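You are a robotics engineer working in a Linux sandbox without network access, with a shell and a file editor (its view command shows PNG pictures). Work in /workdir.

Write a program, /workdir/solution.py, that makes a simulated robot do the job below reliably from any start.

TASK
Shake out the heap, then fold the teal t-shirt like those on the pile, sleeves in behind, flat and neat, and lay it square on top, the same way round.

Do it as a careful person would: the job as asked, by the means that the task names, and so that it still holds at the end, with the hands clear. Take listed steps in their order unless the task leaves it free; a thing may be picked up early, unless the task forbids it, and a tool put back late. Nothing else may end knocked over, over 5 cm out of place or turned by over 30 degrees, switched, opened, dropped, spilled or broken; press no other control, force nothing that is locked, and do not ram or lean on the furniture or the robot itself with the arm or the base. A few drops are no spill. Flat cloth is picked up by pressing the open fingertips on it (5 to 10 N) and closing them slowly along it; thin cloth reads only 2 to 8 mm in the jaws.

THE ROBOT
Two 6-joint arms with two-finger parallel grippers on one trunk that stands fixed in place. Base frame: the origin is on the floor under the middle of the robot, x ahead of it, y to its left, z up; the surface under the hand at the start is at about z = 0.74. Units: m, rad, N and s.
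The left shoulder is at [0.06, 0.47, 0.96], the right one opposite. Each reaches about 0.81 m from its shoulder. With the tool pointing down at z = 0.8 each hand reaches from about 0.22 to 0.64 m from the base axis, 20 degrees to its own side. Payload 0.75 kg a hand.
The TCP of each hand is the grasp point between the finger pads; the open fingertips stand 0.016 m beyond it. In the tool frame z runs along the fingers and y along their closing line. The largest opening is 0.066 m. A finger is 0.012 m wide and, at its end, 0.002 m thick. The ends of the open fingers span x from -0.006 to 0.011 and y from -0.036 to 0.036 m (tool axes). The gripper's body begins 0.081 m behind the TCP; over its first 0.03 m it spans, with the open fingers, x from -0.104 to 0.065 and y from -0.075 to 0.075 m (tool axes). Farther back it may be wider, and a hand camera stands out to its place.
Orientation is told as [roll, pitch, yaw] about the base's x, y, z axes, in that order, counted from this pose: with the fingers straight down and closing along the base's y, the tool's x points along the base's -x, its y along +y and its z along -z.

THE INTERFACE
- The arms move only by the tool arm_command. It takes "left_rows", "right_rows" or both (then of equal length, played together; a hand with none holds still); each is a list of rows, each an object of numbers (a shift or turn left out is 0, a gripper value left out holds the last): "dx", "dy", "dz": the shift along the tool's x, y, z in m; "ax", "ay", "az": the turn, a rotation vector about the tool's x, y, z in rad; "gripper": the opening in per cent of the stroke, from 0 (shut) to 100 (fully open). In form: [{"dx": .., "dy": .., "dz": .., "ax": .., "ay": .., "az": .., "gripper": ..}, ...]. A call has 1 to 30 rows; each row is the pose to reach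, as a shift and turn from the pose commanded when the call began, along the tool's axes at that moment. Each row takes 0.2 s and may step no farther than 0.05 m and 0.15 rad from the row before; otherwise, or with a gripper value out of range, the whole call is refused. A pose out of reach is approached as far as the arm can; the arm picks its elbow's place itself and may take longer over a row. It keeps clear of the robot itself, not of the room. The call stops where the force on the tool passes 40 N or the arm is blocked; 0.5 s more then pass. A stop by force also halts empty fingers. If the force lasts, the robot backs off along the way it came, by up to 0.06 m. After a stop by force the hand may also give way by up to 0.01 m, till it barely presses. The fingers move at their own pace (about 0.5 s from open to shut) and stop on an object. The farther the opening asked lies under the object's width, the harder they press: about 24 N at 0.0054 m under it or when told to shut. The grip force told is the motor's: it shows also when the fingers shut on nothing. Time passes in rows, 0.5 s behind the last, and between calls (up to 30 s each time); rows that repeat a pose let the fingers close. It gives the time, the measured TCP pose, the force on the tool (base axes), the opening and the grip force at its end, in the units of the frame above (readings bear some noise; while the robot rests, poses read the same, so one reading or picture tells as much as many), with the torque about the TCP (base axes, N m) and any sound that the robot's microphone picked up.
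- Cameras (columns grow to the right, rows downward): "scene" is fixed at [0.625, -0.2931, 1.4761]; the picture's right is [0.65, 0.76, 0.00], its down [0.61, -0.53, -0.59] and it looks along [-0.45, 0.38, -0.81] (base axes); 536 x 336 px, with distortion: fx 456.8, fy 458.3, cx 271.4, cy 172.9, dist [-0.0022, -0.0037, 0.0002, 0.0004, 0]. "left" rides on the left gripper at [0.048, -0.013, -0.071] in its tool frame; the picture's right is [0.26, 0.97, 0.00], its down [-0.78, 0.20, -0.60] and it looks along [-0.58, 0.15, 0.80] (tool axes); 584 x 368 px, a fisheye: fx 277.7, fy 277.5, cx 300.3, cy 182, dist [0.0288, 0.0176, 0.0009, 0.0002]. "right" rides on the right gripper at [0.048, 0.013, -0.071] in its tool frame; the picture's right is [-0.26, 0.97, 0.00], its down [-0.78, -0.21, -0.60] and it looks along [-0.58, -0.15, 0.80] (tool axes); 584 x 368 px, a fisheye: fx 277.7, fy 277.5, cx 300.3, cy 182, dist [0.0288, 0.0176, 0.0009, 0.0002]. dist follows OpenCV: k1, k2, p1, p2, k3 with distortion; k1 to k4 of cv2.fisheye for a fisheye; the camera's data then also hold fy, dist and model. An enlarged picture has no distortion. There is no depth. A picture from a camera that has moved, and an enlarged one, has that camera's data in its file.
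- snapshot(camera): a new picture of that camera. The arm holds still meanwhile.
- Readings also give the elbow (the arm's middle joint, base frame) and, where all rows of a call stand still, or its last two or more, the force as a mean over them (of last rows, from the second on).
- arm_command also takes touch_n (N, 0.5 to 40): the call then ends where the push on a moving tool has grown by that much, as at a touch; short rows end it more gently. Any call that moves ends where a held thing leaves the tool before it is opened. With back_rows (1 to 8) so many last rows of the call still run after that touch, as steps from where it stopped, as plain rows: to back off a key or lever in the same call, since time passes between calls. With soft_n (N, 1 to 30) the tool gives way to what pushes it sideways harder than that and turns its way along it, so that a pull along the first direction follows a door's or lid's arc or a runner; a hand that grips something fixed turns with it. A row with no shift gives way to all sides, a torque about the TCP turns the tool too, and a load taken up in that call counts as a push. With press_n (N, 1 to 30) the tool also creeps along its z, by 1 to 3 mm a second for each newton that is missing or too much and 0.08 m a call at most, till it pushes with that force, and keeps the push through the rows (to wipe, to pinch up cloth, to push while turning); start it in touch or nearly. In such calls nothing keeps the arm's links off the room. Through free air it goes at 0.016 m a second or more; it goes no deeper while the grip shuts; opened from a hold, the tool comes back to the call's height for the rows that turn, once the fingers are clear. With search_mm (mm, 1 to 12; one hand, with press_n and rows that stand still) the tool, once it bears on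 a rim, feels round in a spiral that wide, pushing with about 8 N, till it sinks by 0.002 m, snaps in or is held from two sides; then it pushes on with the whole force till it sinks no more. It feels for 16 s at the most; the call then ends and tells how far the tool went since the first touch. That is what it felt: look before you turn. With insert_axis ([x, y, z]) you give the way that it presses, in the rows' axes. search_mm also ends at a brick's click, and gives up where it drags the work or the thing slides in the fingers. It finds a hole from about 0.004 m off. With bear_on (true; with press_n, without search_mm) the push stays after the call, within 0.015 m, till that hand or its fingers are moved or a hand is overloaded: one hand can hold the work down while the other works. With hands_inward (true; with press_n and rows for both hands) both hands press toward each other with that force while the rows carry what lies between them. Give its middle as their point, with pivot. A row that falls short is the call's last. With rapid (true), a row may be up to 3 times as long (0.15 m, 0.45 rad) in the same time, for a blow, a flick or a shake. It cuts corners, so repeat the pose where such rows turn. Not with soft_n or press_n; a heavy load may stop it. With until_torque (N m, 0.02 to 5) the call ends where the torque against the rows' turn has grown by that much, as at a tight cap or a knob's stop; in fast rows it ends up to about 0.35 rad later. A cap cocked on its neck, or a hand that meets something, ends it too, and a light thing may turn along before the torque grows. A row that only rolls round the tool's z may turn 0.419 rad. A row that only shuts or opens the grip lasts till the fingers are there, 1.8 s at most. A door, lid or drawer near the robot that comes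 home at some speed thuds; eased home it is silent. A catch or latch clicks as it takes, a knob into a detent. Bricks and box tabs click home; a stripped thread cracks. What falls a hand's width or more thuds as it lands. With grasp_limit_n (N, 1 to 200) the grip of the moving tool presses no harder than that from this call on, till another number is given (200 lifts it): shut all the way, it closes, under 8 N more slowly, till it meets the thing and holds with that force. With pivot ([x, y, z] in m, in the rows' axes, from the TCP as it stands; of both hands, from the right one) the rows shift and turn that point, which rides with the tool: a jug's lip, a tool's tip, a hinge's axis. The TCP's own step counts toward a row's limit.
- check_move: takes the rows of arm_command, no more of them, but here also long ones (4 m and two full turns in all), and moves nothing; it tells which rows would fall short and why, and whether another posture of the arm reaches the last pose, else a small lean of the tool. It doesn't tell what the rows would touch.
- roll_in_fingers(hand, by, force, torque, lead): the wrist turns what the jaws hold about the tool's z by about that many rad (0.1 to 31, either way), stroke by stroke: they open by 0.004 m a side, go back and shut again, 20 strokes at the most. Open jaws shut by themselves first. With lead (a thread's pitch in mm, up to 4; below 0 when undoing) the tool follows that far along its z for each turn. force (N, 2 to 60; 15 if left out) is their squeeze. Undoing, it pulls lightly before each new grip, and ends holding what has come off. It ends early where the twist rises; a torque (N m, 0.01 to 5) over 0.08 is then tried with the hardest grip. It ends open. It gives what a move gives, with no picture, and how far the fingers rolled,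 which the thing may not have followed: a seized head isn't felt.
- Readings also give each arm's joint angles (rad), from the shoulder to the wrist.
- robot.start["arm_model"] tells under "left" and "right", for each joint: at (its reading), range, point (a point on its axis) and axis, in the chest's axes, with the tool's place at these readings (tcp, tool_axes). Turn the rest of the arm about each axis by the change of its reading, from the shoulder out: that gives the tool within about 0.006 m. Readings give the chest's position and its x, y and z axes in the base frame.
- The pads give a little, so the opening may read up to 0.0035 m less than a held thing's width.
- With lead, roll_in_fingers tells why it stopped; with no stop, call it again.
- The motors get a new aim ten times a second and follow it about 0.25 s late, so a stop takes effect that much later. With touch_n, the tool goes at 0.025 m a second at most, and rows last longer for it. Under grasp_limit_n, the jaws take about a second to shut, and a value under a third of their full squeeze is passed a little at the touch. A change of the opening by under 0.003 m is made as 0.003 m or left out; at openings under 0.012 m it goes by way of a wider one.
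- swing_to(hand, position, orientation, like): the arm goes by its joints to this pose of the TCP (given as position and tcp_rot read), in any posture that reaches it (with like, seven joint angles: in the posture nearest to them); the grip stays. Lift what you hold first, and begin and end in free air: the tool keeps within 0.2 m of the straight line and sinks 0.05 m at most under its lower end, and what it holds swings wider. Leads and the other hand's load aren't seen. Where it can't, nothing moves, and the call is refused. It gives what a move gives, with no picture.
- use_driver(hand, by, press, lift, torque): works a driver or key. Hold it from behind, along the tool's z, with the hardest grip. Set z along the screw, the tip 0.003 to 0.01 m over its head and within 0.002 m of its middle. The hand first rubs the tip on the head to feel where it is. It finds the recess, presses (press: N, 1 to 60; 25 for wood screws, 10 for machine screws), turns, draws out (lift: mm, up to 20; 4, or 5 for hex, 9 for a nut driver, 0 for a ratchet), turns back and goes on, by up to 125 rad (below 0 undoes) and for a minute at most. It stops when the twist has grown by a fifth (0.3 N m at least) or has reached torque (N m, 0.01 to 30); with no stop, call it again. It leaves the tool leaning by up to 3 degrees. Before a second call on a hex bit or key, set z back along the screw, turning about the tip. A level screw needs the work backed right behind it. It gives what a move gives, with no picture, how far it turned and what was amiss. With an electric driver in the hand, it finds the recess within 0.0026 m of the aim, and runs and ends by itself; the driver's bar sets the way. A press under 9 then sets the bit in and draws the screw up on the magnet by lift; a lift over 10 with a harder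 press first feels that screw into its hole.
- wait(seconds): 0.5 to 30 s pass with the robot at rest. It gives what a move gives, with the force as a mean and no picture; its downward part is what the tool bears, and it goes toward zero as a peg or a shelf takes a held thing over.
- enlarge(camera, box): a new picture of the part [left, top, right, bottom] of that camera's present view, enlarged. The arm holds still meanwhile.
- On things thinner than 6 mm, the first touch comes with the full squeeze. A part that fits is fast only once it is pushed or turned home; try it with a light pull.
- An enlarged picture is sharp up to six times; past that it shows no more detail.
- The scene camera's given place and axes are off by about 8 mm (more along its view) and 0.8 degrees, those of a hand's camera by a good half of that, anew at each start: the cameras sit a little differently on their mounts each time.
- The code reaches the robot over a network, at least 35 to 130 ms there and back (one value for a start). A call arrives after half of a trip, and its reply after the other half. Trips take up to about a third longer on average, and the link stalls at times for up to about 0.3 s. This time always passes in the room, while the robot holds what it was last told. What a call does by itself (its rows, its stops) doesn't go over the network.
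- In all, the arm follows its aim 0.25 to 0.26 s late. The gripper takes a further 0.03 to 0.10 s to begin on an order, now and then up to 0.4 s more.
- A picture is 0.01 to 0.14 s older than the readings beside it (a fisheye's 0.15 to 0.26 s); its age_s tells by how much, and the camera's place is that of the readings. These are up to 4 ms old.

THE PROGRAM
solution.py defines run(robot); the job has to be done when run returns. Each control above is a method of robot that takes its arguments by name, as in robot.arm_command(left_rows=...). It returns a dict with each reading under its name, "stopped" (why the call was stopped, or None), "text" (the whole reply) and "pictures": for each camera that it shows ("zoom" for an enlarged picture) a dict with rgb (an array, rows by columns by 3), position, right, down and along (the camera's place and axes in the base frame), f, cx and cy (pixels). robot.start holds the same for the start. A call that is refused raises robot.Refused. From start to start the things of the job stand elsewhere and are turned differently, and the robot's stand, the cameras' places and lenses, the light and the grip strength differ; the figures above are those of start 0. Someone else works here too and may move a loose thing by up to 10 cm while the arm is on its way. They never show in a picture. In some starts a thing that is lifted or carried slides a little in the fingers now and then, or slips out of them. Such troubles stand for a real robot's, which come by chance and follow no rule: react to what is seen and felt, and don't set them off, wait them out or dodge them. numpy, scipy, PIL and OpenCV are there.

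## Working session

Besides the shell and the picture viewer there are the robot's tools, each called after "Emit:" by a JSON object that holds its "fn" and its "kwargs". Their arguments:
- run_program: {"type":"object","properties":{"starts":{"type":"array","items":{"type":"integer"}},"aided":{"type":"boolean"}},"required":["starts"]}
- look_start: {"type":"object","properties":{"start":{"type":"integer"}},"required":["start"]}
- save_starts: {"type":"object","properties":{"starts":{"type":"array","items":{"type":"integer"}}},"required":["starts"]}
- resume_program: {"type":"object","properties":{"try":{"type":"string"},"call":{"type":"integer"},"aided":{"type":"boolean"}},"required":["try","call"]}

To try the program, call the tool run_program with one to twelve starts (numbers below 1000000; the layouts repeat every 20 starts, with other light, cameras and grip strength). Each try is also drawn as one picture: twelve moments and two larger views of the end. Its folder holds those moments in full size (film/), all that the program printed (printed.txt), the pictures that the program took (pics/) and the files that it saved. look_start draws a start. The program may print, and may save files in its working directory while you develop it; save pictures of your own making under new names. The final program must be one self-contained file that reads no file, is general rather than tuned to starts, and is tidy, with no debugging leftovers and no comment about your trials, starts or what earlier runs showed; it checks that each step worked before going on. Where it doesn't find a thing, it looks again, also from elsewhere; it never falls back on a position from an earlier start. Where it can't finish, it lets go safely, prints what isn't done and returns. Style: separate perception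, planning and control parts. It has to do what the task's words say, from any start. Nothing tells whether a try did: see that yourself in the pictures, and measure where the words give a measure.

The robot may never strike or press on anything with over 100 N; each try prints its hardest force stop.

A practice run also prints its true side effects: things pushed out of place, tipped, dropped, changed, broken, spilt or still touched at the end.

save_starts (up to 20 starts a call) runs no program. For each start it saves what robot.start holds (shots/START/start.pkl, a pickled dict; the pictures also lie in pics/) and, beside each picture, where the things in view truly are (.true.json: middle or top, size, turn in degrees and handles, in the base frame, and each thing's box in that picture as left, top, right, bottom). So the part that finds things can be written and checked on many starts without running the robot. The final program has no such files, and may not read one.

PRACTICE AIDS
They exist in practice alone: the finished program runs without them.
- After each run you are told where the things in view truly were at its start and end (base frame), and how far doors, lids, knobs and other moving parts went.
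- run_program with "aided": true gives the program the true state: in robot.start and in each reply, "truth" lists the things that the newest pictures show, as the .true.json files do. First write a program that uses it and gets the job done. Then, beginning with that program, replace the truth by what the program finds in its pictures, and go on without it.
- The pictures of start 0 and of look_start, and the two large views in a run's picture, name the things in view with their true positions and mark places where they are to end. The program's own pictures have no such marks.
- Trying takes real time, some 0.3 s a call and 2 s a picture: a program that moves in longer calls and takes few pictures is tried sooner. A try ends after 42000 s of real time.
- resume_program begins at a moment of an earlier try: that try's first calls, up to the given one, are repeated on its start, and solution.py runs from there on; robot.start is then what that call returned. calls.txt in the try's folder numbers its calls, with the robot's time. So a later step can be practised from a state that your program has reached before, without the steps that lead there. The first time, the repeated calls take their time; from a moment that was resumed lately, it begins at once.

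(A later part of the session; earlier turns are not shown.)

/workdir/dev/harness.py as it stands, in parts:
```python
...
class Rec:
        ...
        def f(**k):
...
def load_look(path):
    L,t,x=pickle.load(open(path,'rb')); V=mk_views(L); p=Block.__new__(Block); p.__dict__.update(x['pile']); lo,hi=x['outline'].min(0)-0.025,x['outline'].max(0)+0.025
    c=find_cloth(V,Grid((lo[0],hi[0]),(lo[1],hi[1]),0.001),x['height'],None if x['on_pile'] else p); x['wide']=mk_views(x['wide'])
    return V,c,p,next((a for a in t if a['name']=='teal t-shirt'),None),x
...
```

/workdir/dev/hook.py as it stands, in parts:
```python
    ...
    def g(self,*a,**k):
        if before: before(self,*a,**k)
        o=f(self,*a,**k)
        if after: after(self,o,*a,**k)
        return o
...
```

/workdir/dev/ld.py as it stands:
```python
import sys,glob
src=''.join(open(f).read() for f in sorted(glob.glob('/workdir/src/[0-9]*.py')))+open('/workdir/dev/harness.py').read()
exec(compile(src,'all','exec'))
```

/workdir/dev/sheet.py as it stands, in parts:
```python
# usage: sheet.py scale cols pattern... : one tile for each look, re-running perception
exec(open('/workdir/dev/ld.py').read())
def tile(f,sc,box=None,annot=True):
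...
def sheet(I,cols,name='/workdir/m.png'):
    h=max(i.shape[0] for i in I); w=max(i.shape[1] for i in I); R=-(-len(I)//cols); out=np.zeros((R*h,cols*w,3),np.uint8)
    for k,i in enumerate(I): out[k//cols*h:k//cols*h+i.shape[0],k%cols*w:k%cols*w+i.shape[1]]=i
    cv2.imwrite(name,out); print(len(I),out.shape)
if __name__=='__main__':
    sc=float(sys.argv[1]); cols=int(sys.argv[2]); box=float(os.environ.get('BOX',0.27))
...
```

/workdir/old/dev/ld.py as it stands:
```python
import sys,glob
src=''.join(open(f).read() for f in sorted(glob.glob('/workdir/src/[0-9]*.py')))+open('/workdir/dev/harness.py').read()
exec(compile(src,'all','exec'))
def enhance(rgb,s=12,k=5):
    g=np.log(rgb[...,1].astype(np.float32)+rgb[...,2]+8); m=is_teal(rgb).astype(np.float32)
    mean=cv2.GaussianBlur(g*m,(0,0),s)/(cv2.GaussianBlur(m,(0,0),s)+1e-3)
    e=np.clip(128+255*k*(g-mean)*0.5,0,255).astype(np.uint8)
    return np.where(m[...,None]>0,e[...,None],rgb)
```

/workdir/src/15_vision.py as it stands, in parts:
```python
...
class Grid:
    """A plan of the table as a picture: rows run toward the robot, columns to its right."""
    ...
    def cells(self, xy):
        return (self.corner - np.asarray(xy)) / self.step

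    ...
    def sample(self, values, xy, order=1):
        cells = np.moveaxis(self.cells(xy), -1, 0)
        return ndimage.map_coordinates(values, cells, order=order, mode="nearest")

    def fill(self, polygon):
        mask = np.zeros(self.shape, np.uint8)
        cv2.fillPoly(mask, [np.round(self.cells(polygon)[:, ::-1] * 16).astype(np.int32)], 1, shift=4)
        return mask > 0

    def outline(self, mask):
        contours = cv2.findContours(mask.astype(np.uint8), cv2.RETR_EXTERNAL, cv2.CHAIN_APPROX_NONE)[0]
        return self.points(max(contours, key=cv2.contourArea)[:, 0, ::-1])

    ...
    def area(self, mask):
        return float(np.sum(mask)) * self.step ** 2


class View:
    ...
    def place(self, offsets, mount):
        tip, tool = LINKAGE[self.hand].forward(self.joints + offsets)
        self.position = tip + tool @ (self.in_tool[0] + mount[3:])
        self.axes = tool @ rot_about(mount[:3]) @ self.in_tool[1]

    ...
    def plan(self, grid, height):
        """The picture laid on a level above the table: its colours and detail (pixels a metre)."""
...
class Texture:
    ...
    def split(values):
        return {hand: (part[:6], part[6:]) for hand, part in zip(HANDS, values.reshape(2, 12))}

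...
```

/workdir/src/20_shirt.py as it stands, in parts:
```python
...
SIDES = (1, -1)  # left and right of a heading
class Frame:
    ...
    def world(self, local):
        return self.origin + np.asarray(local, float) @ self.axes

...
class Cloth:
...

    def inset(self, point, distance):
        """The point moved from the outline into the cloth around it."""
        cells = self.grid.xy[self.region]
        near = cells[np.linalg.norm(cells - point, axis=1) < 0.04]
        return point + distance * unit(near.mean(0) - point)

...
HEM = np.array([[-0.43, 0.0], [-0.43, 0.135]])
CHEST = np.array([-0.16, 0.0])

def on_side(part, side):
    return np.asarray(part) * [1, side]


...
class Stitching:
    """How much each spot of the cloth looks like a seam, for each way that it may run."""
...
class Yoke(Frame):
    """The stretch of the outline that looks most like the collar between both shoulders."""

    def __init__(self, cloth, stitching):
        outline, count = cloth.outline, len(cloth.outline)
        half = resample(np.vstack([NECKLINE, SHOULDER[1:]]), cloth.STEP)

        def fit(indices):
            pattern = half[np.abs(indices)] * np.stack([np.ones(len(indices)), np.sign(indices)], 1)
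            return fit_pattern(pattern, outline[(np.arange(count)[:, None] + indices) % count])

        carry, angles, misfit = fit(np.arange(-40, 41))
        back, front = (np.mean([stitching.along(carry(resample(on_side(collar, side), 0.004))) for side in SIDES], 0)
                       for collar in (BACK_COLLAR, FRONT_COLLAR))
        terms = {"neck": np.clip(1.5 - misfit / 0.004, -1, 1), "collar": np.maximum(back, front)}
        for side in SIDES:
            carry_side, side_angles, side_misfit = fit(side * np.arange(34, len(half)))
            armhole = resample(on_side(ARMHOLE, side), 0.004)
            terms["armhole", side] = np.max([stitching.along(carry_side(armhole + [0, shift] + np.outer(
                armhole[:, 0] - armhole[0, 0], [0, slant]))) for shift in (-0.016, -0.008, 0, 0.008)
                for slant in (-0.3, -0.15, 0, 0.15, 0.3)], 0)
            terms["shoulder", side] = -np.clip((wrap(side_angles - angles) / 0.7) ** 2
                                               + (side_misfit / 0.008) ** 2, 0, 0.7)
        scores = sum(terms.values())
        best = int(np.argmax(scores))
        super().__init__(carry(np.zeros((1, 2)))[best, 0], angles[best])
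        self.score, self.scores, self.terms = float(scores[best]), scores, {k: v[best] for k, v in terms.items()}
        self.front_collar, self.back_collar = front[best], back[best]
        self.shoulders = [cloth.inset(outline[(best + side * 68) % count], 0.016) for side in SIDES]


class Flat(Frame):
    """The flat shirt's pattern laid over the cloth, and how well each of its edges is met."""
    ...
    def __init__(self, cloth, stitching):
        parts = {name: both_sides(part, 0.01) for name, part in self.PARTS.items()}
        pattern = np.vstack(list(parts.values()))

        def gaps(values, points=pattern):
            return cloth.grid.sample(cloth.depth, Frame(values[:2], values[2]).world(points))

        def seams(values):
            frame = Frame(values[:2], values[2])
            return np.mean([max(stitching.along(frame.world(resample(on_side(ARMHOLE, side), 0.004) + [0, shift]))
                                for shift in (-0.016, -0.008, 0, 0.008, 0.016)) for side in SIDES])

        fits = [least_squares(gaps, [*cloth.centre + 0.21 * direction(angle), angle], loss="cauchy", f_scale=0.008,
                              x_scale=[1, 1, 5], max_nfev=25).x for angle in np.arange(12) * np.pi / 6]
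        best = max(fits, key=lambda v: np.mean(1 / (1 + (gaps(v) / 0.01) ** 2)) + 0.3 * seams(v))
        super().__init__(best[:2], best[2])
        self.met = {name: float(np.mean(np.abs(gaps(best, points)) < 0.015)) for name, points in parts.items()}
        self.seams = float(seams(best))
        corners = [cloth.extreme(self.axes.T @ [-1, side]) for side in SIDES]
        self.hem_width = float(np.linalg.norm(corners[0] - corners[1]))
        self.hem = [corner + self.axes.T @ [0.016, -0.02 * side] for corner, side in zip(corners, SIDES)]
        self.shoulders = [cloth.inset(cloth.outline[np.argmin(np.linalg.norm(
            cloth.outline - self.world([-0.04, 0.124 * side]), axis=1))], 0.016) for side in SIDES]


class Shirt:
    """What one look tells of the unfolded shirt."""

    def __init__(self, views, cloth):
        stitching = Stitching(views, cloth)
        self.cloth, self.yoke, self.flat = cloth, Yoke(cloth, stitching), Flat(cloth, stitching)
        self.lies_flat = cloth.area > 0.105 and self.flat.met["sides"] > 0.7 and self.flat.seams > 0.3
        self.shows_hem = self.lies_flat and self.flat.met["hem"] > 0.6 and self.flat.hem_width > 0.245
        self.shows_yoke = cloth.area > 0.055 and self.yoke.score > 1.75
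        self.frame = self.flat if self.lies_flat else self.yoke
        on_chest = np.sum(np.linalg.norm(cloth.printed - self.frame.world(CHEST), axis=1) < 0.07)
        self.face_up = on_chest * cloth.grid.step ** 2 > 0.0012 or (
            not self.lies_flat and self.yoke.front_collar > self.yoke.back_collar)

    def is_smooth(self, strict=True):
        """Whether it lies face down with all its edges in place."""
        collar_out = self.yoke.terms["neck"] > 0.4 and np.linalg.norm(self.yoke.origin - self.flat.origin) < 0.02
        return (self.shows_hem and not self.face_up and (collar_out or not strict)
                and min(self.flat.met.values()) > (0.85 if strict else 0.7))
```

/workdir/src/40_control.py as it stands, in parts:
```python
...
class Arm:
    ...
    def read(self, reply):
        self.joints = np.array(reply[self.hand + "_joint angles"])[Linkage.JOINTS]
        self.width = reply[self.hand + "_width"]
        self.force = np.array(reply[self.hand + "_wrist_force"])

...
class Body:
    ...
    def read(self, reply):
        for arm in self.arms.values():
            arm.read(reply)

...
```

View /workdir/m.png

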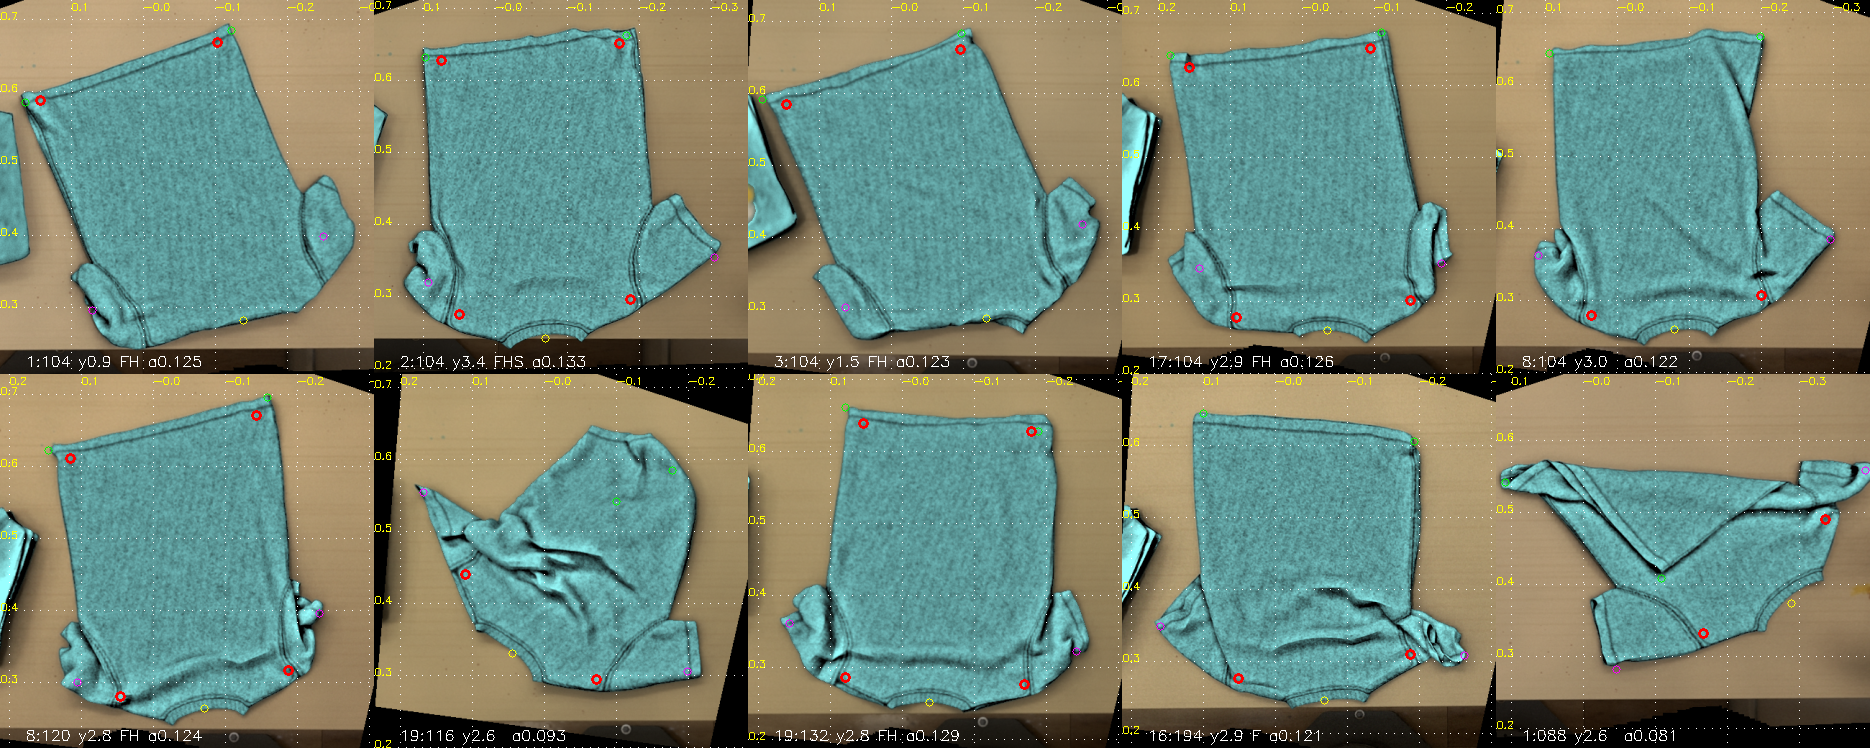

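```bash
cd /workdir; cat > dev/hmap.py <<'EOF'
# usage: hmap.py cols files... : stereo height maps
exec(open('/workdir/dev/ld.py').read())
def hmap(V,g,lo,hi):
    H=np.arange(lo,hi,0.001); S=[]
    for h in H:
        P=[]
        for v in V:
            c,d=v.plan(g,h); L=np.log(c.sum(-1,dtype=np.float32)+12); P.append(np.clip(cv2.GaussianBlur(L,(0,0),0.8)-cv2.GaussianBlur(L,(0,0),3),-0.04,0.04))
        B=lambda a:cv2.GaussianBlur(a,(0,0),7); S.append(B(P[0]*P[1])/np.sqrt(B(P[0]**2)*B(P[1]**2)+1e-12))
    S=np.array(S); return H[S.argmax(0)],S.max(0)
def htile(f,half=None):
    V,c,p,t,x=load_look(f); cen=(x['outline'].min(0)+x['outline'].max(0))/2; h=half or float(os.environ.get('BOX',0.16)); g=Grid(cen[0]+np.array([-h,h]),cen[1]+np.array([-h,h]),0.001)
    base=0.042 if x['on_pile'] else 0; Z,s=hmap(V,g,base-0.005,base+0.06); im=cv2.applyColorMap(np.clip((Z-base)/0.05*255,0,255).astype(np.uint8),cv2.COLORMAP_JET); im[s<0.35]=40
    cv2.putText(im,f.split('/')[-2][4:]+':'+f[-7:-4]+(' top %.3f'%(t['top_z']-0.74-base) if t else ''),(5,15),0,0.5,(255,255,255))
    col=V[0].plan(g,base+min(x['height'],0.025))[0]; return np.vstack([im,col[...,::-1]])
if __name__=='__main__':
    I=[htile(f) for p in sys.argv[1:] for f in sorted(glob.glob(p))]; cv2.imwrite('m.png',np.hstack(I))
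EOF
BOX=0.2 python3 dev/hmap.py runs/034_start2/views_1{14,48,61}.pkl runs/034_start19/views_182.pkl; grep -h "top_z" runs/0{28,29,30,31,32,33}_start5/log.txt | grep -o "top_z': [0-9.]*" | tr '\n' ' '; ls runs/030_start5 runs/028_start5 runs/033_start5| head -60
```

```text
runs/028_start5:
calls.txt
enh_220_s1.jpg
film
film.png
log.pkl
log.txt
pics
printed.txt
side_196r.jpg
side_198r.jpg
side_200r.jpg
side_206l.jpg
side_208l.jpg
side_211l.jpg
solution.py
state_221.pkl
top_216_s1.jpg
views_216_s1.pkl
views_220_zs1.pkl
zoom_220_s1.jpg

runs/030_start5:
calls.txt
enh_252_h.jpg
film
film.png
log.pkl
log.txt
pics
printed.txt
side_234l.jpg
side_235r.jpg
side_242l.jpg
side_243r.jpg
solution.py
state_253.pkl
top_248_h.jpg
views_248_h.pkl
views_252_zh.pkl
zoom_252_h.jpg

runs/033_start5:
calls.txt
enh_272_p.jpg
film
film.png
log.pkl
log.txt
pics
printed.txt
solution.py
state_274.pkl
views_272_zp.pkl
zoom_272_p.jpg
```

View /workdir/m.png

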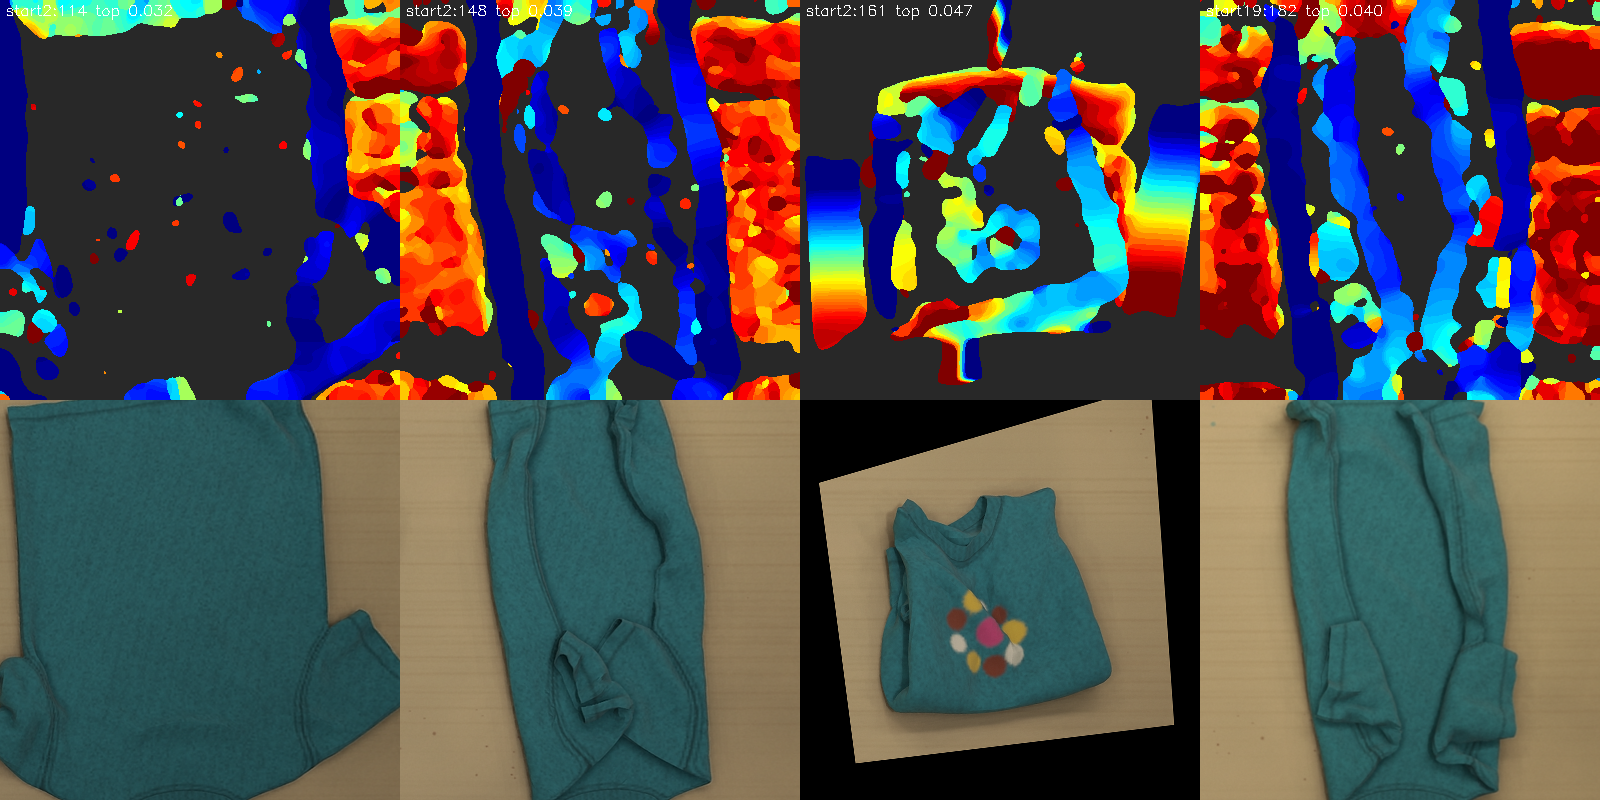

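```bash
cd /workdir; mkdir -p old/v034 && cp src/*.py old/v034/; python3 - <<'EOF'
import re
p='src/20_shirt.py'; s=open(p).read()
s=s.replace('''    def inset(self, point, distance):''','''    def tips(self):
        """The corners that stand out of the outline, the sharpest first."""
        disc = self.grid.disc(0.035).astype(np.float32)
        cover = cv2.filter2D(self.region.astype(np.float32), -1, disc / disc.sum(), borderType=cv2.BORDER_CONSTANT)
        share = self.grid.sample(cover, self.outline)
        found = np.flatnonzero((share == ndimage.minimum_filter1d(share, 41, mode="wrap")) & (share < 0.44))
        return self.outline[found[np.argsort(share[found])]]

    def covers(self, polygon):
        """The share of the polygon that lies under the cloth."""
        within = self.grid.area(self.region & self.grid.fill(polygon))
        return within / cv2.contourArea(polygon.astype(np.float32))

    def inset(self, point, distance):''')
s=s.replace('''CHEST = np''','''CUFF = np.array([[-0.113, 0.234], [-0.191, 0.181]])
SLEEVE = np.vstack([[-0.075, 0.175], CUFF, [-0.175, 0.165]])
CHEST = np''')
s=s.replace('''def __init__(self, cloth, stitching):
        parts =''','''def __init__(self, cloth, stitching, headings):
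        parts =''').replace("for angle in np.arange(12) * np.pi / 6]","for angle in headings]")
s=s.replace("[0.016, -0.02 * side]","[0.012, -0.015 * side]")
s=s.replace("self.world([-0.04, 0.124 * side]), axis=1))], 0.016)","self.world([-0.04, 0.124 * side]), axis=1))], 0.012)").replace("% count], 0.016)","% count], 0.012)")
a=s.index('class Shirt:')
s=s[:a]+'''class Shirt:
    """What one look tells of the unfolded shirt; laid_to is where its collar was laid to point, if it was."""

    def __init__(self, views, cloth, laid_to=None):
        stitching = Stitching(views, cloth)
        as_laid = laid_to is not None and cloth.area > 0.092
        self.cloth, self.yoke = cloth, Yoke(cloth, stitching)
        self.flat = Flat(cloth, stitching, [laid_to] if as_laid else np.arange(12) * np.pi / 6)
        self.lies_flat = as_laid or (cloth.area > 0.105 and self.flat.met["sides"] > 0.7 and self.flat.seams > 0.3)
        self.shows_hem = self.lies_flat and 0.19 < self.flat.hem_width < 0.33
        self.shows_yoke = cloth.area > 0.055 and self.yoke.score > 1.75
        self.frame = self.flat if self.lies_flat else self.yoke
        on_chest = np.sum(np.linalg.norm(cloth.printed - self.frame.world(CHEST), axis=1) < 0.07)
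        self.face_up = on_chest * cloth.grid.step ** 2 > 0.0012 or (
            not self.lies_flat and self.yoke.front_collar > self.yoke.back_collar)

    def hem_is_straight(self):
        return self.shows_hem and self.flat.hem_width > 0.255 and min(self.flat.met["hem"], self.flat.met["sides"]) > 0.85

    def is_smooth(self, strict=True):
        """Whether it lies face down with all its edges in place."""
        collar_out = self.yoke.terms["neck"] > 0.4 and np.linalg.norm(self.yoke.origin - self.flat.origin) < 0.02
        return (self.shows_hem and not self.face_up and self.flat.hem_width > 0.245 and (collar_out or not strict)
                and min(self.flat.met.values()) > (0.85 if strict else 0.7))

    def sleeve_out(self, side):
        """The share of the sleeve's place that it fills."""
        return self.cloth.covers(self.flat.world(on_side(SLEEVE, side)))
'''
open(p,'w').write(s)
EOF
cat > /tmp/t.py <<'EOF'
exec(open('/workdir/dev/sheet.py').read().split("if __name__")[0])
I=[]
for f in 'start0/views_044 start1/views_044 start5/views_044 start8/views_044 start0/views_058 start0/views_072 start0/views_088 start0/views_116 start0/views_130 start0/views_158 start16/views_058 start16/views_072 start16/views_102 start18/views_072 start18/views_086 start18/views_190 start10/views_174 start5/views_058'.split():
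    f='runs/034_'+f+'.pkl'; im=tile(f,0.62,0.25,False); V,c,p,t,x=load_look(f); cen=(x['outline'].min(0)+x['outline'].max(0))/2; g=Grid(cen[0]+np.array([-.25,.25]),cen[1]+np.array([-.25,.25]),0.001/0.62)
    for k,q in enumerate(c.tips()[:5]): cv2.putText(im,str(k+1),tuple(int(v) for v in g.cells(q)[::-1]+[-4,4]),0,0.5,(0,0,255),2)
    I.append(im)
sheet(I,6)
for f in 'start2/views_114 start8/views_104 start16/views_178 start1/views_120 start3/views_104 start19/views_132 start8/views_136 start9/views_128 start10/views_104 start5/views_164 start18/views_146 start16/views_162'.split():
    V,c,p,t,x=load_look('runs/034_'+f+'.pkl'); s=Shirt(V,c,1.5 if f in('start9/views_128','start10/views_104') else -3.0)
    print(f,[round(s.sleeve_out(k),2) for k in SIDES],s.shows_hem,s.hem_is_straight(),s.is_smooth(),s.face_up,round(s.flat.angle,2),round(s.flat.hem_width,3),np.array(s.flat.hem).ravel(),np.array(s.flat.shoulders).ravel())
EOF
python3 /tmp/t.py
```

```text
18 (930, 1860, 3)
start2/views_114 [1.0, 0.54] True True True False -3.04 0.281 [ 0.652 -0.17   0.631  0.08 ] [ 0.299 -0.2    0.267  0.036]
start8/views_104 [0.72, 0.34] True False False False -3.05 0.287 [ 0.648 -0.187  0.633  0.07 ] [ 0.301 -0.199  0.274  0.032]
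start16/views_178 [0.02, 0.95] True False False False -2.98 0.292 [ 0.583 -0.159  0.625  0.101] [ 0.304 -0.195  0.27   0.038]
start1/views_120 [0.3, 0.39] True True True False -2.81 0.281 [ 0.691 -0.145  0.61   0.093] [ 0.335 -0.264  0.265 -0.035]
start3/views_104 [0.82, 0.08] True True False False -2.77 0.294 [ 0.666 -0.1    0.585  0.151] [ 0.327 -0.228  0.274  0.013]
start19/views_132 [0.58, 0.77] True True False False 3.1 0.273 [ 0.632 -0.185  0.643  0.058] [ 0.271 -0.168  0.277  0.071]
start8/views_136 [0.2, 0.55] True True True False -2.99 0.293 [ 0.666 -0.152  0.615  0.106] [ 0.306 -0.19   0.265  0.044]
start9/views_128 [0.73, 0.0] True False False False 1.37 0.287 [ 0.272 -0.277  0.528 -0.251] [ 0.338  0.042  0.568 -0.005]
start10/views_104 [0.65, 0.0] True False False False 1.48 0.233 [ 0.259 -0.272  0.461 -0.279] [0.3   0.042 0.544 0.042]
start5/views_164 [0.39, 0.0] True False False False -3.09 0.302 [ 0.621 -0.179  0.587  0.091] [ 0.293 -0.184  0.269  0.056]
start18/views_146 [0.17, 0.38] True False False False 3.03 0.286 [ 0.568 -0.184  0.609  0.069] [ 0.311 -0.132  0.261  0.077]
start16/views_162 [0.0, 0.71] True False False False -2.94 0.292 [ 0.589 -0.158  0.634  0.101] [ 0.318 -0.209  0.287  0.023]
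```

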